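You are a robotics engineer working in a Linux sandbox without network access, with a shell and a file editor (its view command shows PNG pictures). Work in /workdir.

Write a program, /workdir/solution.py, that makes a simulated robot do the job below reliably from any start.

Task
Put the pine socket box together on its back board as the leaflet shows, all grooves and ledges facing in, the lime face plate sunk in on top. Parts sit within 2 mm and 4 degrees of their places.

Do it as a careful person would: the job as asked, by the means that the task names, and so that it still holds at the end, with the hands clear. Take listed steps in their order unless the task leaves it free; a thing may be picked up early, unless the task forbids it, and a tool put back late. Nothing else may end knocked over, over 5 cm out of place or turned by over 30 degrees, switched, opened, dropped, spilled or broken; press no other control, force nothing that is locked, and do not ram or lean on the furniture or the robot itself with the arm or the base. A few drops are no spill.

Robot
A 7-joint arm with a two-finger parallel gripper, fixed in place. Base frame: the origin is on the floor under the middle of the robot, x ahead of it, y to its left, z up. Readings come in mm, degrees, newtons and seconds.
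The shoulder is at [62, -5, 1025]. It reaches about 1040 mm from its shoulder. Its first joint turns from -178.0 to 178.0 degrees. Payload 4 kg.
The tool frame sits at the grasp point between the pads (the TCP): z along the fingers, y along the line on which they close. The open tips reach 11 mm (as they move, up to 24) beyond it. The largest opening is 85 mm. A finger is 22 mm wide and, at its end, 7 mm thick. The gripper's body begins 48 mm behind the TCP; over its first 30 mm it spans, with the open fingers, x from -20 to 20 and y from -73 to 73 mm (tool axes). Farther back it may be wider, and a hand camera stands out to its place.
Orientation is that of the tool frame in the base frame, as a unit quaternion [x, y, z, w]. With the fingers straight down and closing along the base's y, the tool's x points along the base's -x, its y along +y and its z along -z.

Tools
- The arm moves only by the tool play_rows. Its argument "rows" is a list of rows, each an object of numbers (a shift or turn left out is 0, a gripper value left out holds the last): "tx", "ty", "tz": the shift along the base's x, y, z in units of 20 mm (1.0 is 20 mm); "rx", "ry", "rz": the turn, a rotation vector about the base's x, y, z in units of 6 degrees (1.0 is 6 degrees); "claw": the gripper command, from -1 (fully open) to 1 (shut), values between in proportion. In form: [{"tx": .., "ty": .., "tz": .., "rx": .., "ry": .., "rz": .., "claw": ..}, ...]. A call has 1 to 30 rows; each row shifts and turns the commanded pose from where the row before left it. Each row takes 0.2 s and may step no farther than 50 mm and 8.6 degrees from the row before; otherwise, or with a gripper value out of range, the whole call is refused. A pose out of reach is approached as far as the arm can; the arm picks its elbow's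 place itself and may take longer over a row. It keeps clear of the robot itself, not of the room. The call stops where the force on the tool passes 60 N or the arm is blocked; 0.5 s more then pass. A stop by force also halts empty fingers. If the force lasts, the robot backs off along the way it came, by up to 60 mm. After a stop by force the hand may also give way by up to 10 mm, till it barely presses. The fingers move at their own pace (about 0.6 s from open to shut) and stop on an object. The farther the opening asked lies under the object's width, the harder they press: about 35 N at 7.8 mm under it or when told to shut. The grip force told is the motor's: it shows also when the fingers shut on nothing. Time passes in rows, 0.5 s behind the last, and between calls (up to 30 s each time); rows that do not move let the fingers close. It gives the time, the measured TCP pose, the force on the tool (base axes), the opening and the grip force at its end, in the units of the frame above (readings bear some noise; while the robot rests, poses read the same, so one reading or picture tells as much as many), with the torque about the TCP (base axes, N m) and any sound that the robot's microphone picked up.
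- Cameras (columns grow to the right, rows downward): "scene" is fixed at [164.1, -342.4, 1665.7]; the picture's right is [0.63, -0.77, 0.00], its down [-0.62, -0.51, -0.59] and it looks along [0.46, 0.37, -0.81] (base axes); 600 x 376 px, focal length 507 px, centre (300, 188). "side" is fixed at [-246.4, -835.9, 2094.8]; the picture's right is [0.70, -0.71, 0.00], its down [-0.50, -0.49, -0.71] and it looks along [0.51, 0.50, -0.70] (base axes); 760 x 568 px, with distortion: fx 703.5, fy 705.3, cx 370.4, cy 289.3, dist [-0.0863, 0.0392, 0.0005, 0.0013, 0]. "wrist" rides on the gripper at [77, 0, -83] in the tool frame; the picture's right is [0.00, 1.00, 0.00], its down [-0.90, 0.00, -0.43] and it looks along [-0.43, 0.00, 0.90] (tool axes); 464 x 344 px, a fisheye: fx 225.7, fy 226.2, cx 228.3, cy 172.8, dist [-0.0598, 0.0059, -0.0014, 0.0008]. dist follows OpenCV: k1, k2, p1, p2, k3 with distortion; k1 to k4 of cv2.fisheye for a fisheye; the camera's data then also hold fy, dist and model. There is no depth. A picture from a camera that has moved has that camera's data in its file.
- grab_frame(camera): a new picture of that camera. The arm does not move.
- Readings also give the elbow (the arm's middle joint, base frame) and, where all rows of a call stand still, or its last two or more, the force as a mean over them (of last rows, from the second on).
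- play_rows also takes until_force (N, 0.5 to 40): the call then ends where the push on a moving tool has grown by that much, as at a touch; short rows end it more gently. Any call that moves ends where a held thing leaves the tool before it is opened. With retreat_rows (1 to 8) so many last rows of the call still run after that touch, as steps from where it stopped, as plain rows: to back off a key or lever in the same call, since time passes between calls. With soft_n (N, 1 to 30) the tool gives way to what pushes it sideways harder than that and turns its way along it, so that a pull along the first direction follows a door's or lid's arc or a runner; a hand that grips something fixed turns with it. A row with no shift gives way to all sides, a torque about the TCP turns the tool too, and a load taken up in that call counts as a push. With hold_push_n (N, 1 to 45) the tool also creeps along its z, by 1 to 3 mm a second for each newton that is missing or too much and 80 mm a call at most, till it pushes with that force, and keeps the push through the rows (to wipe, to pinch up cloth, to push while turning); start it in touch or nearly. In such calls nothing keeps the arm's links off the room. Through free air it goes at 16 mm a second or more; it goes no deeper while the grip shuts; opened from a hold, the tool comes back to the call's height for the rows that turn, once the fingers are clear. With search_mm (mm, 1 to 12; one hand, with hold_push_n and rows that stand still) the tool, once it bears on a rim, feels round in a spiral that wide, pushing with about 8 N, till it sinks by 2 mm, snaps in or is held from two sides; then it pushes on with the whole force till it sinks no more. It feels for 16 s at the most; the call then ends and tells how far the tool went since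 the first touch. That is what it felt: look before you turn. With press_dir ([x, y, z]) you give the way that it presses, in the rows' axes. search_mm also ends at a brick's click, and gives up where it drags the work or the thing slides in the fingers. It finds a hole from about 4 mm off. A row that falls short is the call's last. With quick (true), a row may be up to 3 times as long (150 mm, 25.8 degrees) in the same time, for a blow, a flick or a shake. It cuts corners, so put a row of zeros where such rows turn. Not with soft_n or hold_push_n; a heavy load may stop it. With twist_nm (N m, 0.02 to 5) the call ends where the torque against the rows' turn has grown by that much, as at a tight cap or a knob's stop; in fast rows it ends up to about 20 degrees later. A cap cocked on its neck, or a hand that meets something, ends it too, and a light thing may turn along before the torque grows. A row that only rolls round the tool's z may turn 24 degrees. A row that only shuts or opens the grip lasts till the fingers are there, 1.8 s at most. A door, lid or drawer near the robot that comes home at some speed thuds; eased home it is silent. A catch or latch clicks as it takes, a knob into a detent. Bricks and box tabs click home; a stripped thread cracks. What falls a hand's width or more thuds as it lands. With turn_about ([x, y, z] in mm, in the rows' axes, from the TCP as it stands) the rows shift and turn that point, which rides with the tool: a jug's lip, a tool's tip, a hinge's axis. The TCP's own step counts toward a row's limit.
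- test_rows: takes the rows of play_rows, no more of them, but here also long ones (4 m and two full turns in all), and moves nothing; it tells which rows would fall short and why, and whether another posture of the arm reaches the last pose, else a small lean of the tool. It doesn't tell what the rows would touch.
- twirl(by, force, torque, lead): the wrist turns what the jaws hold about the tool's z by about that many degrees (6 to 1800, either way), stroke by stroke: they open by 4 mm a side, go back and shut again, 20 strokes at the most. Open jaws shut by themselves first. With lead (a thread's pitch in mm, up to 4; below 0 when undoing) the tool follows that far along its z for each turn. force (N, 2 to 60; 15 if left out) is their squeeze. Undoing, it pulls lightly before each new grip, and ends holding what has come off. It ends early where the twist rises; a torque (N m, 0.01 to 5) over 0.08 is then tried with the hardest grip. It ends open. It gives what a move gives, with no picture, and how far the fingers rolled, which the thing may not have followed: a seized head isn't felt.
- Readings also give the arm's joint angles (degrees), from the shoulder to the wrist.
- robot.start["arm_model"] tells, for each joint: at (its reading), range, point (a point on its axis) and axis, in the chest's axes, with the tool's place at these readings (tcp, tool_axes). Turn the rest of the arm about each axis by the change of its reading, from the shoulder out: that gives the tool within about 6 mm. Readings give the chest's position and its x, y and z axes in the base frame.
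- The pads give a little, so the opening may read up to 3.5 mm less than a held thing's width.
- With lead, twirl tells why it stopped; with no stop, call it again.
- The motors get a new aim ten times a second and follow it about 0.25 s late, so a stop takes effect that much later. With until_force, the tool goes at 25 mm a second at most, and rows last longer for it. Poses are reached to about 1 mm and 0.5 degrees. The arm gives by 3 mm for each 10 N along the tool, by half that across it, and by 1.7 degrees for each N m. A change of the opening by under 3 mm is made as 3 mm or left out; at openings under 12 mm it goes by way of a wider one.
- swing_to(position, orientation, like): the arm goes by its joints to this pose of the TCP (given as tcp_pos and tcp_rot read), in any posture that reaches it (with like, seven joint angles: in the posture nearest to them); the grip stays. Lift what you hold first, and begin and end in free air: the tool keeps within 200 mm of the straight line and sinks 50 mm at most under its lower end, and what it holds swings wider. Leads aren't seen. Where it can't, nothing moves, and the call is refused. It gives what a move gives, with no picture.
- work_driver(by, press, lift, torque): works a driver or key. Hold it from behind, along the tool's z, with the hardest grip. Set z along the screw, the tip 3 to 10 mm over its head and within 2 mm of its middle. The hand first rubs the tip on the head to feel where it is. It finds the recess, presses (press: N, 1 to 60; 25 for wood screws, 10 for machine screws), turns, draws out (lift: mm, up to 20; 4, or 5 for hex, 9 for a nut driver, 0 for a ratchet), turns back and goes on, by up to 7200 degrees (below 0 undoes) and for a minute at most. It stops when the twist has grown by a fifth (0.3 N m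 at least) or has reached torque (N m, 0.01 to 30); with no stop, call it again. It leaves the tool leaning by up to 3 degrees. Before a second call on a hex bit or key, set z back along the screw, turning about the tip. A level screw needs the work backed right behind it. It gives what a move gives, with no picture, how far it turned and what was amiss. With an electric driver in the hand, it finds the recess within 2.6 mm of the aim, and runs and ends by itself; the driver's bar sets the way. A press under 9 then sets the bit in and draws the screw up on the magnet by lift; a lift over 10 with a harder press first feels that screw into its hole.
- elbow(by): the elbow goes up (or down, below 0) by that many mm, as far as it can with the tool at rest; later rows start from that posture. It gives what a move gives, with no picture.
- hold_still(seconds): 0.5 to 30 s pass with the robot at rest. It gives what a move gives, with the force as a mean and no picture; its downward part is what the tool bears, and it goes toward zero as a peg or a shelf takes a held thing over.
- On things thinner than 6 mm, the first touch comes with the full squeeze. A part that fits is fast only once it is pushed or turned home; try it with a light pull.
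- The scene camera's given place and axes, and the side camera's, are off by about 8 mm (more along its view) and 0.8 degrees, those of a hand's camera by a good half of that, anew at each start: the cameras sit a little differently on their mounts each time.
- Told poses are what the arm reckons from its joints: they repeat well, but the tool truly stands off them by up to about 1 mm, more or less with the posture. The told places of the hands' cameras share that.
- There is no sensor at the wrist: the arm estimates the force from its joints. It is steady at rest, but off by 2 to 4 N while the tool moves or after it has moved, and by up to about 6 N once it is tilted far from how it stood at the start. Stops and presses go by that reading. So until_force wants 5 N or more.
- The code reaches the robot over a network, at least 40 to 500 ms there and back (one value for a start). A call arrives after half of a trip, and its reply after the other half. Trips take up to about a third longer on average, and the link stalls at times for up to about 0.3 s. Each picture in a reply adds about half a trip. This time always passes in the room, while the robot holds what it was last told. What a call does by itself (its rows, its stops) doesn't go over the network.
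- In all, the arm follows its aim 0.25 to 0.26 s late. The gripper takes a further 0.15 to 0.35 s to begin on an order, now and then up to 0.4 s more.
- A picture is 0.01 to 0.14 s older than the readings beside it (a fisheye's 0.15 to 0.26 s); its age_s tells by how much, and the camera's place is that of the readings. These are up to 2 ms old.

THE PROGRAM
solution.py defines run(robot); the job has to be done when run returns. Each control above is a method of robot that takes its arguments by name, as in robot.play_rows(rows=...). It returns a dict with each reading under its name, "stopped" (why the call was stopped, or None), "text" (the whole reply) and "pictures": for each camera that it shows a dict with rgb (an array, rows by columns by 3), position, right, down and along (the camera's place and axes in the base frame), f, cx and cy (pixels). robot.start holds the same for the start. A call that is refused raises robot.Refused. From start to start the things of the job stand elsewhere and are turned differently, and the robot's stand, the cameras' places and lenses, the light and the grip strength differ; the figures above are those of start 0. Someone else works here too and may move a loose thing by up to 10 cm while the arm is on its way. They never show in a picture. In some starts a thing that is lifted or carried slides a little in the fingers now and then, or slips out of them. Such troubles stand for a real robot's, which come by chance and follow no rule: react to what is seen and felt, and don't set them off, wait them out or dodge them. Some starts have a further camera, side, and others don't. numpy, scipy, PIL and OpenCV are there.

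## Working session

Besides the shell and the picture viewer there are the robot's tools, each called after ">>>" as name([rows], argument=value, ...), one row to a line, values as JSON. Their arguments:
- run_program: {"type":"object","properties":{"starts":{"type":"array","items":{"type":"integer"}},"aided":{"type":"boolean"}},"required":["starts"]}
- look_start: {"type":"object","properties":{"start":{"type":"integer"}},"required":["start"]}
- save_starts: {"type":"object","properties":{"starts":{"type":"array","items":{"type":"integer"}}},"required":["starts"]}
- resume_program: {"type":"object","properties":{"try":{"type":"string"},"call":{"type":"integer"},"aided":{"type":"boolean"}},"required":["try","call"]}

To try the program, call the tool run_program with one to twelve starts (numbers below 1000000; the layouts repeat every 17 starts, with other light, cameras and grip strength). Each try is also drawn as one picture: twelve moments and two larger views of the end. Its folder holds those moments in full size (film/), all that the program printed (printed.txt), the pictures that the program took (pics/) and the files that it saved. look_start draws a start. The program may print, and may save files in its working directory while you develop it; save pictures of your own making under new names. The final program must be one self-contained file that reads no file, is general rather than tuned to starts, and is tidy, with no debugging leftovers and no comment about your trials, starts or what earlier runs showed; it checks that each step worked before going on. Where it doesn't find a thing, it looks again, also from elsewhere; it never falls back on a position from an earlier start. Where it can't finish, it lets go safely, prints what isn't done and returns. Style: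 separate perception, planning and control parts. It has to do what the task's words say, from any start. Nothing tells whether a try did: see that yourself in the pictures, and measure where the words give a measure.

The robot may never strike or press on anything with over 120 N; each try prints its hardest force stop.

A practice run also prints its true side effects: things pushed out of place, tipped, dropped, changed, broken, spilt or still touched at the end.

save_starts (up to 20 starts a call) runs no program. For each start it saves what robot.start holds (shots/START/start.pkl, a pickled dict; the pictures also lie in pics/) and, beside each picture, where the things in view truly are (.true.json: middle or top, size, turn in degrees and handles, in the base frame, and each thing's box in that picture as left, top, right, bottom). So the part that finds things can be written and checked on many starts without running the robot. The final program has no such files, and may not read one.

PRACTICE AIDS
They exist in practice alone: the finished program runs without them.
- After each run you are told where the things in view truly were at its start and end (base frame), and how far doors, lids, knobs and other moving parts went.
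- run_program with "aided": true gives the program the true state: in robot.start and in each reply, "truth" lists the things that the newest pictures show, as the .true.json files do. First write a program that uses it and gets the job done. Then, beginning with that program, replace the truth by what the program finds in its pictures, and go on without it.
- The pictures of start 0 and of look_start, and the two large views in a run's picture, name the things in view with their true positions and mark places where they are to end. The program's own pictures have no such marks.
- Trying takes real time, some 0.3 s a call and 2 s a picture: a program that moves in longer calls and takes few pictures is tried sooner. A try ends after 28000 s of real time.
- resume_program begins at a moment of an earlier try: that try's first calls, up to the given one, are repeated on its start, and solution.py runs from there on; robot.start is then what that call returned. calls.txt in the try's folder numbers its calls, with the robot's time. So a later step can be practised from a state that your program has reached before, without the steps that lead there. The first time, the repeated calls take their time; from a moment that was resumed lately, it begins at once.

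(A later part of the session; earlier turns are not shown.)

```bash
cd /workdir; cat src/a_geometry.py src/b_fit.py
```

```text
"""Put the pine socket box together: dowels, long sides, end pieces, face plate.

Lengths are in mm, angles in degrees, forces in N. Poses are 4 x 4 matrices.
The file has four parts: geometry, perception, planning and control.
"""
import itertools
from contextlib import suppress
from dataclasses import dataclass, field
from functools import cached_property

import cv2
import numpy as np
from numpy.linalg import inv, norm
from scipy import ndimage
from scipy.optimize import linear_sum_assignment
from scipy.spatial.transform import Rotation

# ======================================================================
# Geometry: poses, and the shapes of the kit and of the hand
# ======================================================================

UP = np.array([0.0, 0.0, 1.0])


def pose(x=0.0, y=0.0, z=0.0, yaw=0.0, pitch=0.0, roll=0.0):
    T = np.eye(4)
    T[:3, :3] = Rotation.from_euler("ZYX", [yaw, pitch, roll], degrees=True).as_matrix()
    T[:3, 3] = x, y, z
    return T


def twist(v):
    """The pose of a shift v[:3] and a rotation vector v[3:]."""
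    T = np.eye(4)
    T[:3, :3] = cv2.Rodrigues(np.radians(np.array(v[3:6], float)))[0]
    T[:3, 3] = v[:3]
    return T


def untwist(T):
    return np.r_[T[:3, 3], Rotation.from_matrix(T[:3, :3]).as_rotvec(degrees=True)]


def between(a, b, share):
    """The pose that share of the way from a to b."""
    return a @ twist(share * untwist(inv(a) @ b))


def apply(T, points):
    return np.asarray(points, float) @ T[:3, :3].T + T[:3, 3]


def shifted(T, x=0.0, y=0.0, z=0.0):
    """T moved along the base axes."""
    return pose(x, y, z) @ T


def at_height(T, z):
    return shifted(T, z=z - T[2, 3])


def yaw_of(T):
    return np.degrees(np.arctan2(-T[0, 1], T[1, 1]))


def tilt_of(T):
    return np.degrees(np.arccos(np.clip(abs(T[2, 2]), 0, 1)))


def wrap(angle):
    return (angle + 180) % 360 - 180


def unit(v):
    return v / np.maximum(norm(v, axis=-1, keepdims=True), 1e-9)


def tool_down(x, y, z, yaw):
    """Fingers straight down; at yaw 0 the hand camera is on the -x side."""
    return pose(x, y, z, yaw) @ pose(pitch=180)


# The six ways up of a box, and the half turns that leave a box where it is.
FACES = [pose(), pose(roll=90), pose(pitch=90), pose(roll=-90), pose(pitch=-90), pose(roll=180)]
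HALF_TURNS = [pose(), pose(yaw=180), pose(pitch=180), pose(roll=180)]


def face_of(T):
    """Which way up a thing lies, or None if it leans."""
    face = max(FACES, key=lambda option: option[2, :3] @ T[2, :3])
    return face if face[2, :3] @ T[2, :3] > np.cos(np.radians(2)) else None


def nearest_alike(T, other):
    """Of the half turns of a box at T, the one that is turned least from the other pose."""
    return min((T @ turn for turn in HALF_TURNS), key=lambda option: norm(untwist(inv(other) @ option)[3:]))


def turned(boxes, T):
    """Boxes (x0, x1, y0, y1, z0, z1) moved by a pose that turns by right angles only."""
    ends = np.stack([apply(T, boxes[:, 0::2]), apply(T, boxes[:, 1::2])], -1)
    return np.sort(ends, -1).reshape(-1, 6)


def grown(boxes, margin):
    return np.asarray(boxes, float) + np.tile([-margin, margin], 3)


class Solids:
    """Oriented boxes, made from pairs of (boxes, pose)."""

    def __init__(self, pairs):
        self.centres = np.vstack([apply(T, (b[:, 0::2] + b[:, 1::2]) / 2) for b, T in pairs])
        self.halves = np.vstack([(b[:, 1::2] - b[:, 0::2]) / 2 for b, _ in pairs])
        self.axes = np.vstack([np.tile(T[:3, :3].T, (len(b), 1, 1)) for b, T in pairs])

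    def gap_to(self, other):
        """The least gap between the two sets, by separating axes; it is negative where they overlap."""
        i, j = np.indices((len(self.centres), len(other.centres))).reshape(2, -1)
        mine, theirs = self.axes[i], other.axes[j]
        crossed = np.cross(mine[:, :, None], theirs[:, None]).reshape(-1, 9, 3)
        crossed = np.where(norm(crossed, axis=2, keepdims=True) > 1e-3, unit(crossed), mine[:, :1])
        axes = np.concatenate([mine, theirs, crossed], 1)
        apart = abs(axes @ (other.centres[j] - self.centres[i])[..., None])
        for frame, half in ((mine, self.halves[i]), (theirs, other.halves[j])):
            apart = apart - abs(axes @ frame.transpose(0, 2, 1)) @ half[..., None]
        return float(apart.max(1).min())


def hidden_by(boxes, eye, points):
    """Which points a set of boxes (x0, x1, y0, y1, z0, z1) hides from the eye."""
    ray = eye - points
    length = norm(ray, axis=1, keepdims=True)
    ray = np.where(np.abs(ray) < 1e-6, 1e-6, ray) / length
    near = (boxes[None, :, 0::2] - points[:, None]) / ray[:, None]
    far = (boxes[None, :, 1::2] - points[:, None]) / ray[:, None]
    enter = np.maximum(np.minimum(near, far).max(2), 0.3)
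    leave = np.minimum(np.maximum(near, far).min(2), length)
    return (leave > enter + 1e-6).any(1)


def along_segments(segments, step):
    """Evenly spread points on segments, with their directions."""
    points, directions = [], []
    for a, b in segments:
        a, b = np.array(a, float), np.array(b, float)
        length = norm(b - a)
        count = max(1, int((length - 2) / step))
        for t in (np.arange(count) + 0.5) / count:
            points.append(a + unit(b - a) * (1 + t * (length - 2)))
            directions.append(unit(b - a))
    return np.array(points), np.array(directions)


def circle(x, y, z, radius, count):
    angle = np.arange(count) * 2 * np.pi / count
    spokes = np.c_[np.cos(angle), np.sin(angle), np.zeros(count)]
    return np.array([x, y, z]) + radius * spokes, np.cross(UP, spokes)


class Shape:
    """A rigid thing: boxes that fill it, and points along its visible edges."""

    def __init__(self, name, boxes, points, directions):
        self.name = name
        self.boxes = np.array(boxes, float)
        self.points, self.directions = points, directions
        self.low, self.high = self.boxes[:, 0::2].min(0), self.boxes[:, 1::2].max(0)
        self.size = self.high - self.low
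        self.middle = (self.low + self.high) / 2
        self.corners = np.array(list(itertools.product(*zip(self.low, self.high))))
        self.hull = np.column_stack([self.low, self.high]).reshape(1, 6)

    @cached_property
    def filling(self):
        """Points spread through the inside."""
        counts = np.clip(self.size // 5, 2, 24).astype(int)
        ticks = [low + (np.arange(n) + 0.5) / n * size for low, size, n in zip(self.low, self.size, counts)]
        points = np.array(list(itertools.product(*ticks)))[:, None]
        return points[np.all((points >= self.boxes[:, 0::2]) & (points <= self.boxes[:, 1::2]), 2).any(1), 0]

    def resting(self, face, z):
        """The pose face, raised or lowered till the shape touches a top at height z."""
        return shifted(face, z=z - apply(face, self.corners)[:, 2].min())

    def outline(self, eye):
        seen = ~hidden_by(self.boxes, eye, self.points)
        return self.points[seen], self.directions[seen]


class Peg(Shape):
    """A round pin with chamfered ends; its outline depends on the viewpoint."""

    def __init__(self, name, radius, length, chamfer):
        super().__init__(name, [[-radius, radius, -radius, radius, -length / 2, length / 2]], None, None)
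        self.boxes = self.boxes * [0.68, 0.68, 0.68, 0.68, 1, 1]
        self.radius, self.half, self.chamfer = radius, length / 2, chamfer

    def outline(self, eye):
        toward = unit(eye * [1, 1, 0])
        flank = np.cross(UP, toward) * self.radius
        reach = UP * (self.half - self.chamfer)
        pieces = [along_segments([(s * flank - reach, s * flank + reach) for s in (1, -1)], 1.5)]
        for end in (1, -1):
            points, directions = circle(0, 0, end * (self.half - self.chamfer / 2),
                                        self.radius - self.chamfer / 2, 20)
            keep = (points @ toward > 0) | (end * eye[2] > self.half)
            pieces.append((points[keep], directions[keep]))
        return tuple(np.concatenate(p) for p in zip(*pieces))


class Group(Shape):
    """Several shapes, as (shape, pose) at right angles to each other, taken as one rigid thing."""

    def __init__(self, name, members):
        super().__init__(name, np.vstack([turned(shape.boxes, T) for shape, T in members]), None, None)
        self.members = members

    def outline(self, eye):
        pieces = [(shape.outline(apply(inv(T), eye)), T) for shape, T in self.members]
        points = np.vstack([apply(T, p) for (p, _), T in pieces])
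        directions = np.vstack([d @ T[:3, :3].T for (_, d), T in pieces])
        seen = ~hidden_by(self.boxes, eye, points)
        return points[seen], directions[seen]


def carved(name, size, cuts=(), step=3.0, marks=()):
    """A block about its middle, less some box-shaped cuts; marks are further edges on it."""
    whole = np.outer(size, [-0.5, 0.5]).ravel()
    limits = np.array([whole, *cuts], float)
    grid = [np.unique(limits[:, 2 * a:2 * a + 2]) for a in range(3)]
    centres = np.stack(np.meshgrid(*[(g[1:] + g[:-1]) / 2 for g in grid], indexing="ij"), -1)
    solid = np.ones(centres.shape[:3], bool)
    for cut in limits[1:]:
        solid &= ~np.all((centres > cut[0::2]) & (centres < cut[1::2]), -1)
    boxes = [np.concatenate([grid[a][cell[a]:cell[a] + 2] for a in range(3)]) for cell in np.argwhere(solid)]
    segments = []
    for a, b, c in ((0, 1, 2), (1, 0, 2), (2, 0, 1)):
        cells = np.pad(solid, 1).astype(int).transpose(a, b, c)[1:-1]
        around = cells[:, 1:, 1:] + cells[:, :-1, 1:] + cells[:, 1:, :-1] + cells[:, :-1, :-1]
        for i, j, k in np.argwhere(around % 2 == 1):
            segment = np.zeros((2, 3))
            segment[:, a], segment[:, b], segment[:, c] = grid[a][i:i + 2], grid[b][j], grid[c][k]
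            segments.append(segment)
    return Shape(name, boxes, *(np.concatenate(p) for p in zip(along_segments(segments, step), *marks)))


HOLES = [(x, y) for y in (33.0, -33.0) for x in (60.0, -60.0)]


def back_board():
    """The board's top face with its four holes; the origin lies in that face."""
    rim = [(110, 40, 0), (-110, 40, 0), (-110, -40, 0), (110, -40, 0)]
    pieces = [along_segments(zip(rim, rim[1:] + rim[:1]), 3.0)]
    pieces += [circle(x, y, 0, 2.9, 10) for x, y in HOLES]
    return Shape("back board", [[-110, 110, -40, 40, -12, 0]], *(np.concatenate(p) for p in zip(*pieces)))


# Each part is long along its x; grooves and ledges face its -y.
BOARD = back_board()
DOWEL = Peg("dowel", 3.0, 30.0, 0.8)
SIDE = carved("long side", (220, 14, 40), [[85.5, 98.5, -7, -2, -20, 20], [-98.5, -85.5, -7, -2, -20, 20],
                                            [-85.5, 85.5, -7, -3, 17, 20]],
              marks=[circle(x, 0, -20, 3.2, 10) for x in (60, -60)])
END = carved("end piece", (61, 12, 40), [[-30.5, 30.5, -6, -2, 17, 20]], step=2.0)
PLATE = carved("face plate", (179, 59, 4), [[x - 19, x + 19, -19, 19, -2, 2] for x in (-60, 0, 60)])
BLOCK = carved("dowel block", (160, 36, 12))
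JIG = Group("jig", [(carved("base", (252, 112, 3)), pose(z=-13.5))]
            + [(carved("stop", (80, 14, 9.5)), pose(0, y, -7.25)) for y in (48, -48)]
            + [(carved("stop", (14, 60, 9.5)), pose(x, 0, -7.25)) for x in (118, -118)])
PLATE_REST = carved("plate rest", (70, 68, 12), [[-25, 25, -34, -5, -6, 6], [-25, 25, 5, 34, -6, 6],
                                                 [-25, 25, -5, 5, 0, 6]])
LEAFLET = carved("leaflet", (420, 2, 282), step=8.0)
BOARD_HEIGHT = 15.0
LEAFLET_LEAN = 20.0
HAND_CAMERA = np.array([77.0, 0.0, -83.0])


def tip_reach(gap):
    """How far the fingertips reach beyond the TCP at this opening."""
    return 24.3 - 13.0 * (gap / 85.0) ** 2.6


def hand_boxes(gap):
    """Boxes, in the tool frame, that hold the fingers, the gripper, its camera and the wrist."""
    half, tip, links = gap / 2, tip_reach(gap), 64 + 0.11 * gap
    boxes = [[-20, 20, -48, 48, -78, -48], [-14, 14, -links, links, -95, -48], [-48, 48, -48, 48, -360, -72],
             [20, 102, -25, 25, -125, -62]]
    for width, inner, outer, low in ((11, half, half + 7.5, tip), (14, half + 2, half + 17, tip - 15),
                                     (20, half, half + 17, tip - 37), (14, half, min(half + 34, links), tip - 42),
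                                     (14, half, min(half + 45, links), tip - 56)):
        boxes += [[-width, width, inner, outer, -48, low], [-width, width, -outer, -inner, -48, low]]
    return np.array(boxes, float)


def finger_shadow(gap):
    """Boxes, in the tool frame, that cover the hand in its camera's picture."""
    half, tip = gap / 2, tip_reach(gap)
    boxes = [[-45, 26, -90, 90, -150, -44]]
    for width, inner, outer, low in ((12, half - 0.5, half + 9, tip + 1), (16, half + 2, half + 24, tip - 14),
                                     (22, half + 1, half + 60, tip - 40)):
        boxes += [[-width, width, inner, outer, -60, low], [-width, width, -outer, -inner, -60, low]]
    return np.array(boxes, float)


# ======================================================================
# Perception: pictures, and fitting shapes to their edges
# ======================================================================

class Picture:
    """One picture with its lens and the camera's told pose."""

    def __init__(self, data):
        self.rgb = np.asarray(data["rgb"])
        self.image = self.rgb.astype(np.float32)
        self.told = np.eye(4)
        axes = np.column_stack([data["right"], data["down"], data["along"]])
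        self.told[:3, :3] = Rotation.from_matrix(axes).as_matrix()
        self.told[:3, 3] = data["position"]
        self.focal = np.array([data["f"], data.get("fy", data["f"])])
        self.centre = np.array([data["cx"], data["cy"]])
        self.fisheye = data.get("model") == "fisheye"
        self.dist = np.r_[data.get("dist", ()), np.zeros(5)]

    @property
    def camera(self):
        return self.told

    def project(self, points):
        """Pixels of points given in the camera's frame."""
        k, xy = self.dist, points[..., :2]
        if self.fisheye:
            radius = norm(xy, axis=-1) + 1e-9
            angle = np.arctan2(radius, points[..., 2])
            a2 = angle * angle
            scale = angle * (1 + a2 * (k[0] + a2 * (k[1] + a2 * (k[2] + a2 * k[3])))) / radius
        else:
            depth = np.maximum(points[..., 2], 1e-3)
            r2 = np.minimum((xy * xy).sum(-1) / depth ** 2, 1.0)
            scale = (1 + r2 * (k[0] + r2 * k[1])) / depth
        return xy * scale[..., None] * self.focal + self.centre

    def pixels(self, points):
        return self.project(apply(inv(self.camera), points))

    def inside(self, pixels, margin=3):
        height, width = self.rgb.shape[:2]
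        ok = np.all((pixels > margin) & (pixels < [width - 1 - margin, height - 1 - margin]), -1)
        if self.fisheye:
            ok &= norm(pixels - self.centre, axis=-1) < 0.49 * width - margin
        return ok


class HandEye:
    """Relates the hand camera's told pose to the tool.

    told pose = offset * tool * mount, and true pose = tool * mount * correction.
    """

    def __init__(self):
        self.pairs = []
        self.offset, self.mount, self.correction = np.eye(4), np.eye(4), np.eye(4)

    def solve(self):
        """Offset and mount from the recorded pairs of tool pose and told camera pose."""
        tools, cameras = (np.array(side) for side in zip(*self.pairs))
        design = np.vstack([np.c_[np.eye(3)[:, :2], T[:3, :3]] for T in tools] + [0.05 * np.eye(5)[:2]])
        values = np.linalg.lstsq(design, np.r_[(cameras - tools)[:, :3, 3].ravel(), 0, 0], rcond=None)[0]
        self.offset, self.mount = pose(*values[:2]), pose(*values[2:])
        self.mount[:3, :3] = Rotation.from_matrix((inv(tools) @ cameras)[:, :3, :3]).mean().as_matrix()


class View(Picture):
    """A picture from the hand camera."""

    def __init__(self, data, hand_eye, gap):
        super().__init__(data)
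        self.hand_eye, self.gap = hand_eye, gap

    @cached_property
    def classes(self):
        return colour_classes(self.image)

    @property
    def uncorrected(self):
        return inv(self.hand_eye.offset) @ self.told

    @property
    def camera(self):
        return self.uncorrected @ self.hand_eye.correction

    @property
    def tool(self):
        return self.uncorrected @ inv(self.hand_eye.mount)

    def unblocked(self, points, others=()):
        """Which points neither the hand nor the other things (shape, pose) hide."""
        eye = self.camera[:3, 3]
        blockers = [(finger_shadow(self.gap), self.tool)]
        blockers += [(grown(shape.boxes, 0.2), T) for shape, T in others]
        free = np.ones(len(points), bool)
        for boxes, T in blockers:
            free &= ~hidden_by(boxes, apply(inv(T), eye), apply(inv(T), points))
        return free


def sample(image, pixels, interpolation=cv2.INTER_LINEAR):
    pixels = pixels.astype(np.float32)
    return cv2.remap(image, pixels[..., 0], pixels[..., 1], interpolation)


class EdgeProbes:
    """Colour gradients across a shape's edges where one view should show them."""

    STEP = 0.25

    def __init__(self, view, shape, T, others, reach):
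        self.view = view
        to_camera = inv(view.camera) @ T
        points, directions = shape.outline(inv(to_camera)[:3, 3])
        pixels = view.project(apply(to_camera, points))
        tangents = view.project(apply(to_camera, points + directions)) - pixels
        keep = view.inside(pixels, 4) & (norm(tangents, axis=1) > 0.15) & view.unblocked(apply(T, points), others)
        self.points, self.pixels, tangents = points[keep], pixels[keep], unit(tangents[keep])
        self.normals = tangents[:, ::-1] * [1, -1]
        self.offsets = np.arange(-reach - 1, reach + 1.01, self.STEP)
        self.strength = np.zeros((len(self.points), len(self.offsets)))
        if keep.any():
            lines = self.pixels[:, None] + self.offsets[None, :, None] * self.normals[:, None]
            colours = sum(sample(view.image, lines + k * tangents[:, None], cv2.INTER_CUBIC) for k in (-1, 0, 1)) / 3
            slope = ndimage.gaussian_filter1d(colours, 2, axis=1, order=1, mode="nearest") / self.STEP
            self.strength = norm(slope, axis=2) * view.inside(lines, 2)

    def moved(self, to_camera):
        """How far each edge point moves along its normal at another camera-from-part pose."""
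        return ((self.view.project(apply(to_camera, self.points)) - self.pixels) * self.normals).sum(1)

    def nearest(self, reach):
        """Offset and strength of the likeliest edge on each probe."""
        g, rows = self.strength, np.arange(len(self.points))
        peak = np.zeros(g.shape, bool)
        peak[:, 3:-3] = (g[:, 3:-3] > g[:, 2:-4]) & (g[:, 3:-3] >= g[:, 4:-2])
        merit = peak * np.sqrt(g) * np.exp(-0.5 * (self.offsets / (0.8 * reach)) ** 2)
        best = np.clip(merit.argmax(1), 1, len(self.offsets) - 2)
        before, top, after = g[rows, best - 1], g[rows, best], g[rows, best + 1]
        fine = np.clip(0.5 * (before - after) / np.minimum(before - 2 * top + after, -1e-6), -1, 1)
        return self.offsets[best] + self.STEP * fine, top * (merit[rows, best] > 0)


@dataclass
class Fit:
    pose: np.ndarray
    support: float  # share of the expected edge points that the pictures show
    count: int      # number of expected edge points


EDGE_FLOOR = 4.0


def adjust(probe, to_camera, sigma, reaches):
    """Robust Gauss-Newton on edge distances.

    probe(x, reach) makes the probes at the values x; to_camera(x, view) is the part's pose in that camera.
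    sigma is how far each value may be from zero.
    """
    x = np.zeros(len(sigma))
    for reach in reaches:
        rows, misses, strengths = [], [], []
        for probes in probe(x, reach):
            offset, strength = probes.nearest(reach)
            steps = x + 0.01 * np.eye(len(x))
            rows.append(np.column_stack([probes.moved(to_camera(s, probes.view)) / 0.01 for s in steps]))
            misses.append(offset)
            strengths.append(strength)
        J, miss, strength = np.vstack(rows), np.concatenate(misses), np.concatenate(strengths)
        trust = np.minimum(strength / 20, 1) * (strength > EDGE_FLOOR) / 0.6 ** 2
        step = np.zeros(len(x))
        for _ in range(6):
            weight = trust / (1 + ((miss - J @ step) / max(0.35, reach / 4)) ** 2)
            normal = J.T @ (J * weight[:, None]) + np.diag(1 / np.square(sigma))
            step = np.linalg.solve(normal, J.T @ (weight * miss) - x / np.square(sigma))
        x = x + step
    agree = np.exp(-0.5 * ((miss - J @ step) / 0.7) ** 2) * np.clip(strength / EDGE_FLOOR - 0.5, 0, 1)
    return x, (float(agree.mean()) if len(agree) else 0.0), len(agree)


def search_pose(shape, T, views, span, others=()):
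    """The best match on a grid of poses within +-span (a twist in the part's frame) round T."""
    axes = np.flatnonzero(span)
    for shrink in (1.0, 0.3):
        moves = []
        for view in views:
            probes = EdgeProbes(view, shape, T, others, 0)
            moves.append(np.column_stack([probes.moved(inv(view.camera) @ T @ twist(0.01 * np.eye(6)[a])) / 0.01
                                          for a in axes]))
        if not sum(map(len, moves)):
            break
        extent = np.percentile(np.abs(np.vstack(moves)), 90, axis=0) * np.array(span)[axes] * shrink
        counts = np.clip(np.ceil(extent / 1.2), 1, 4 if len(axes) > 3 else 9).astype(int)
        grid = np.array(list(itertools.product(*[np.linspace(-1, 1, 2 * n + 1) for n in counts])))
        trials = grid * np.array(span)[axes] * shrink
        score = -0.03 * sum(map(len, moves)) * np.square(grid).mean(1)
        width = 1 + 2 * int(max(extent / counts) / 2 / EdgeProbes.STEP)
        for view, J in zip(views, moves):
            reach = int(min(extent.sum(), 45)) + 2
            probes = EdgeProbes(view, shape, T, others, reach)
            merit = ndimage.maximum_filter1d(probes.strength / (probes.strength + 15), width, axis=1)
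            index = np.rint((trials @ J.T - probes.offsets[0]) / EdgeProbes.STEP).astype(int)
            score += merit[np.arange(len(J)), np.clip(index, 0, len(probes.offsets) - 1)].sum(1)
        best = np.zeros(6)
        best[axes] = trials[score.argmax()]
        T = T @ twist(best)
    return T


def fit_pose(shape, T, views, sigma, others=(), span=None):
    """Fit a shape to the views, starting at T; sigma and span are twists in the part's frame."""
    start = T if span is None else search_pose(shape, T, views, span, others)
    x, support, count = adjust(
        lambda x, reach: [EdgeProbes(v, shape, start @ twist(x), others, reach) for v in views],
        lambda x, view: inv(view.camera) @ start @ twist(x), np.array(sigma, float), (3, 2, 1.5, 1.5))
    return Fit(start @ twist(x), support, count)


def calibrate(hand_eye, board, views, height_known):
    """Refine the hand camera's mount and the board's pose together from views at several turns of the hand.

    The board is first fitted in each view alone; how these fits differ gives a first value of the camera's shift.
    """
    hand_eye.solve()
    sigma = np.array([20, 20, 0.02 if height_known else 20, 0.02, 0.02, 5, 5, 5, 3, 0.8, 0.8, 0.8])
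    fits = [fit_pose(BOARD, board, [view], (6, 6, 6, 1, 1, 2), span=(16, 16, 8, 0, 0, 2)) for view in views]
    weights = np.repeat([fit.support ** 6 for fit in fits], 3)
    design = np.vstack([np.c_[np.eye(3), -view.camera[:3, :3]] for view in views]) * weights[:, None]
    seen = np.concatenate([(fit.pose - board)[:3, 3] for fit in fits]) * weights
    shifts = np.linalg.solve(design.T @ design + np.diag(1 / np.square(sigma[[0, 1, 2, 6, 7, 8]])), design.T @ seen)
    board = shifted(board, *shifts[:3]) @ pose(yaw=np.median([yaw_of(inv(board) @ fit.pose) for fit in fits]))
    before = hand_eye.correction @ pose(*shifts[3:])

    def probe(x, reach):
        hand_eye.correction = before @ twist(x[6:])
        return [EdgeProbes(v, BOARD, board @ twist(x[:6]), (), reach) for v in views]

    x, support, count = adjust(
        probe, lambda x, view: inv(view.uncorrected @ before @ twist(x[6:])) @ board @ twist(x[:6]),
        sigma, (6, 4, 3, 2, 2, 1.5, 1.5))
    hand_eye.correction = before @ twist(x[6:])
    return Fit(board @ twist(x[:6]), support, count)
```

```bash
cd /workdir; cat src/c_find.py
```

```text
# ======================================================================
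# Perception: finding things on the table by colour and outline
# ======================================================================

GREEN, TAN, RED, LIME, WHITE, ANY = range(6)
WORKSPACE = (150, -900), (1150, 900)


def ramp(value, zero, one):
    return np.clip((value - zero) / (one - zero), 0, 1)


def colour_classes(image):
    """How much each pixel looks like the table, pale wood, red wood, the face plate and paper.

    The table's green serves as the white balance.
    """
    logs = np.log(image + 5)
    red, blue = logs[..., 0] - logs[..., 1], logs[..., 2] - logs[..., 1]
    table = (red < -0.14) & (blue < -0.03) & (blue > -0.42) & (image[..., 1] > 30)
    level = 100.0
    if table.mean() > 0.02:
        red, blue = red - np.median(red[table]) - 0.26, blue - np.median(blue[table]) - 0.14
        level = np.median(image[..., 1][table])
    green = ramp(red, -0.07, -0.15) * ramp(blue, 0.0, -0.05) * ramp(blue, -0.55, -0.4)
    return np.dstack([
        green,
        ramp(red, -0.02, 0.08) * ramp(red, 0.42, 0.32) * ramp(blue, -0.08, -0.16),
        ramp(red, 0.24, 0.36),
        ramp(blue, -0.4, -0.6) * ramp(red, 0.1, 0.0),
        ramp(abs(red), 0.16, 0.1) * ramp(abs(blue + 0.04), 0.16, 0.1) * ramp(image[..., 1] / level, 1.3, 1.6),
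        1 - green,
    ]).astype(np.float32)


class Overview:
    """Bird's-eye maps of the colour classes, made from several views."""

    def __init__(self, views, low, high, cell=2.0, others=()):
        self.views, self.cell, self.others = views, cell, others
        self.grid = np.dstack(np.meshgrid(*(np.arange(a, b, cell) for a, b in zip(low, high))))

    def layer(self, z):
        """On a level plane: the mean classes, the most green that any view shows, and the number of views."""
        points = np.dstack([self.grid, np.full(self.grid.shape[:2], z)])
        coarse = points[1::3, 1::3]
        total, green, count = 0.0, 0.0, 0
        for view in self.views:
            pixels = view.pixels(points)
            free = view.unblocked(coarse.reshape(-1, 3), self.others).reshape(coarse.shape[:2])
            free = cv2.resize(free.astype(np.uint8), points.shape[1::-1], interpolation=cv2.INTER_NEAREST)
            seen = view.inside(pixels) & (free > 0)
            classes = sample(view.classes, pixels) * seen[..., None]
            total, green, count = total + classes, np.maximum(green, classes[..., GREEN]), count + seen
        return total / np.maximum(count, 1)[..., None], green, count

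    def matches(self, heights, colour, inside, around, yaws):
        """Yields (score, pose), best first, where a stencil has the colour inside it and bare table around it.

        inside and around are masks at 1 mm a pixel, about their middle. The thing fills all the given heights.
        """
        classes, greens, counts = zip(*(self.layer(z) for z in heights))
        seen = (np.min(counts, 0) > 0).astype(np.float32)
        filled = np.prod([0.7 * c[..., colour] + 0.3 * c[..., ANY] for c in classes], 0) ** (2 / len(heights))
        bare = 0.2 + 0.8 * np.max(greens, 0)
        side = 2 * int(norm(inside.shape) / self.cell / 2) + 1
        best, best_yaw = np.zeros(bare.shape), np.zeros(bare.shape)
        for yaw in yaws:
            turn = cv2.getRotationMatrix2D(tuple((np.array(inside.shape[::-1]) - 1) / 2), -yaw, 1 / self.cell)
            turn[:, 2] += (side - np.array(inside.shape[::-1])) / 2
            score = 1.0
            for layer, mask in ((filled, inside), (bare, around)):
                kernel = cv2.warpAffine(cv2.blur(mask.astype(np.float32), (2, 2)), turn, (side, side))
                total, share = (cv2.filter2D(values.astype(np.float32), -1, kernel / kernel.sum(),
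                                             borderType=cv2.BORDER_CONSTANT) for values in (layer * seen, seen))
                score = score * total / np.maximum(0.9 * share + 0.1, 0.6)
            best_yaw[score > best] = yaw
            best = np.maximum(best, score)
        while best.max() > 0.15:
            cell = np.unravel_index(best.argmax(), best.shape)
            T = pose(*self.grid[cell], heights[0], best_yaw[cell])
            yield best[cell], T
            local = (self.grid - self.grid[cell]) @ T[:2, :2]
            best[np.all(abs(local) < np.array(inside.shape[::-1]) / 2, 2)] = 0


def stencil(boxes, margin):
    """Masks of the boxes' footprint and of a band that runs round it at the margin."""
    half = np.ceil(np.abs(boxes).max(0)[[1, 3]] + margin + 6)
    x, y = np.meshgrid(*(np.arange(-h, h + 1) for h in half))
    inside = np.any([(x >= b[0]) & (x <= b[1]) & (y >= b[2]) & (y <= b[3]) for b in boxes], 0)
    distance = ndimage.distance_transform_edt(~inside)
    return inside, (distance > margin) & (distance <= margin + 5)


def table_height(views):
    """The height at which the views agree best on where the green top is."""
    overview = Overview(views, *WORKSPACE, 8.0)

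    def agreement(z):
        classes, _, seen = overview.layer(z)
        green = classes[..., GREEN] * (seen > 1)
        return np.square(green).sum() / (green.sum() + 1)

    rough = max(np.arange(600.0, 881.0, 20.0), key=agreement)
    return max(rough + np.arange(-15.0, 16.0, 5.0), key=agreement)


def find_table(views, z):
    """The green top as (shape, pose), or None; its x runs away from the robot."""
    overview = Overview(views, *WORKSPACE, 4.0)
    green = ndimage.binary_opening(overview.layer(z)[0][..., GREEN] > 0.3, iterations=3)
    labels, count = ndimage.label(ndimage.binary_dilation(green, iterations=9))
    if not count:
        return None
    cells = overview.grid[green & (labels == 1 + np.bincount(labels.ravel())[1:].argmax())]
    middle, _, yaw = cv2.minAreaRect(cells.astype(np.float32))
    T = pose(*middle, z, (yaw + 45) % 90 - 45)
    x, y = abs((cells - middle) @ T[:2, :2]).max(0)
    return Shape("table", [[-x, x, -y, y, -60, 0]], None, None), T


def find_board(overview, z):
    """The pose of the board in its jig, on a table of about that height, or None."""
    for score, T in itertools.islice(overview.matches([z], ANY, *stencil(JIG.boxes, 3), range(0, 180, 2)), 1):
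        T = search_pose(BOARD, shifted(T, z=5), overview.views, (8, 8, 14, 0, 0, 2))
        if score > 0.6:
            return fit_pose(BOARD, T, overview.views, (5, 5, 8, 0.05, 0.05, 3)).pose
    return None


def find_leaflet(overview, z):
    """The poses of the leaflet's face and of its back, from the foot of the white face; none if there is none."""
    x, y = np.meshgrid(np.arange(-230, 231), np.arange(-20, 21))
    paper = (abs(x) < 208) & (y > 2) & (y < 14)
    table = (abs(x) < 225) & (y < -4) & (y > -14) | (abs(x) > 216) & (abs(y) < 10)
    for score, foot in itertools.islice(overview.matches([z], WHITE, paper, table, range(0, 360, 2)), 1):
        if score > 0.5:
            half = pose(z=LEAFLET.high[2])
            face = fit_pose(LEAFLET, foot @ pose(roll=-LEAFLET_LEAN) @ half, overview.views,
                            (5, 3, 0.3, 0.02, 0.02, 0.02), span=(8, 0, 0, 0, 0, 0)).pose
            return [face, face @ half @ pose(roll=2 * LEAFLET_LEAN) @ inv(half)]
    return []


def clearest(views, shape, T, others, count):
    """The views that show most of a thing, and from nearest."""
    points = apply(T, shape.filling)

    def worth(view):
        share = (view.inside(view.pixels(points)) & view.unblocked(points, others)).mean()
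        return share / norm(view.camera[:3, 3] - T[:3, 3])

    return sorted(views, key=worth, reverse=True)[:count]


def likeness(kind, fit, views, others):
    """From 0 to 1: how well the outline and the colour in the views bear out a thing of this kind."""
    points, shares = apply(fit.pose, kind.shape.filling), []
    for view in views:
        pixels = view.pixels(points)
        seen = view.inside(pixels) & view.unblocked(points, others)
        shares.append(sample(view.classes, pixels[None])[0, seen, kind.colour])
    shares = np.concatenate(shares)
    if len(shares) < 0.25 * len(points) or fit.count < 12:
        return 0.0
    return fit.support * min(1.0, shares.mean() / 0.7)


def fit_lying(kind, T, views, others, span=5.0):
    """Fit a thing near T. If it lies level, it can only shift sideways and turn about the vertical."""
    turn = np.degrees(span / max(kind.shape.high))
    if face_of(T) is None:
        return fit_pose(kind.shape, T, views, (3, 3, 3, 3, 3, 3), others, span=(span, span, span, 0, 0, 0))
    upward = np.round(abs(T[2, :3]))
    fit = fit_pose(kind.shape, T, views, np.r_[np.where(upward, 0.3, 4), np.where(upward, 5, 0.02)], others,
                   np.r_[span * (1 - upward), turn * upward])
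    return Fit(at_height(fit.pose, T[2, 3]), fit.support, fit.count)


def best_fit(kind, T, views, others, turns=(), span=5.0):
    """(likeness, pose) of a thing near T, which may also be shifted along its length or turned by one of turns."""
    def trial(start, reach):
        fit = fit_lying(kind, start, views, others, reach)
        return likeness(kind, fit, views, others), fit.pose

    best = trial(T, span)
    shifts = [pose(x) for x in (-24, -12, 12, 24)] if kind.shape is SIDE and abs(T[2, 0]) < 0.7 else []
    for moves, reach, lead in ((turns, 2.0, 0.0), (shifts, 6.5, 0.02), (turns if shifts else (), 2.0, 0.0)):
        rival = max((trial(best[1] @ move, reach) for move in moves), key=lambda match: match[0], default=best)
        best = rival if rival[0] > best[0] + lead else best
    return best


def find_things(kind, rest, views, region, others, count, turns=()):
    """(likeness, pose) of things of a kind, best first, apart from each other and from the other things.

    rest is the pose in which such a thing would lie over the origin.
    """
    boxes = turned(kind.shape.boxes, rest)
    top, bottom = boxes[:, 5].max(), boxes[:, 4].min()
    overview = Overview(views, *region, others=others)
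    yaws = np.arange(0, 180, np.clip(200 / boxes[:, :4].max(), 2, 10))
    proposals = overview.matches([top - 1, (top + 3 * bottom) / 4], kind.colour, *stencil(boxes, 2.5), yaws)
    found = []
    for _, T in itertools.islice(proposals, count + 2):
        T = at_height(T, 0) @ rest
        found.append(best_fit(kind, T, clearest(views, kind.shape, T, others, 4), others, turns, 7.0))
    taken, kept = [(shape.hull, T) for shape, T in others if shape not in (PLATE_REST, JIG)], []
    for score, T in sorted(found, key=lambda match: -match[0]):
        if Solids([(kind.shape.hull, T)]).gap_to(Solids(taken)) > -3:
            taken.append((kind.shape.hull, T))
            kept.append((score, T))
    return kept
```

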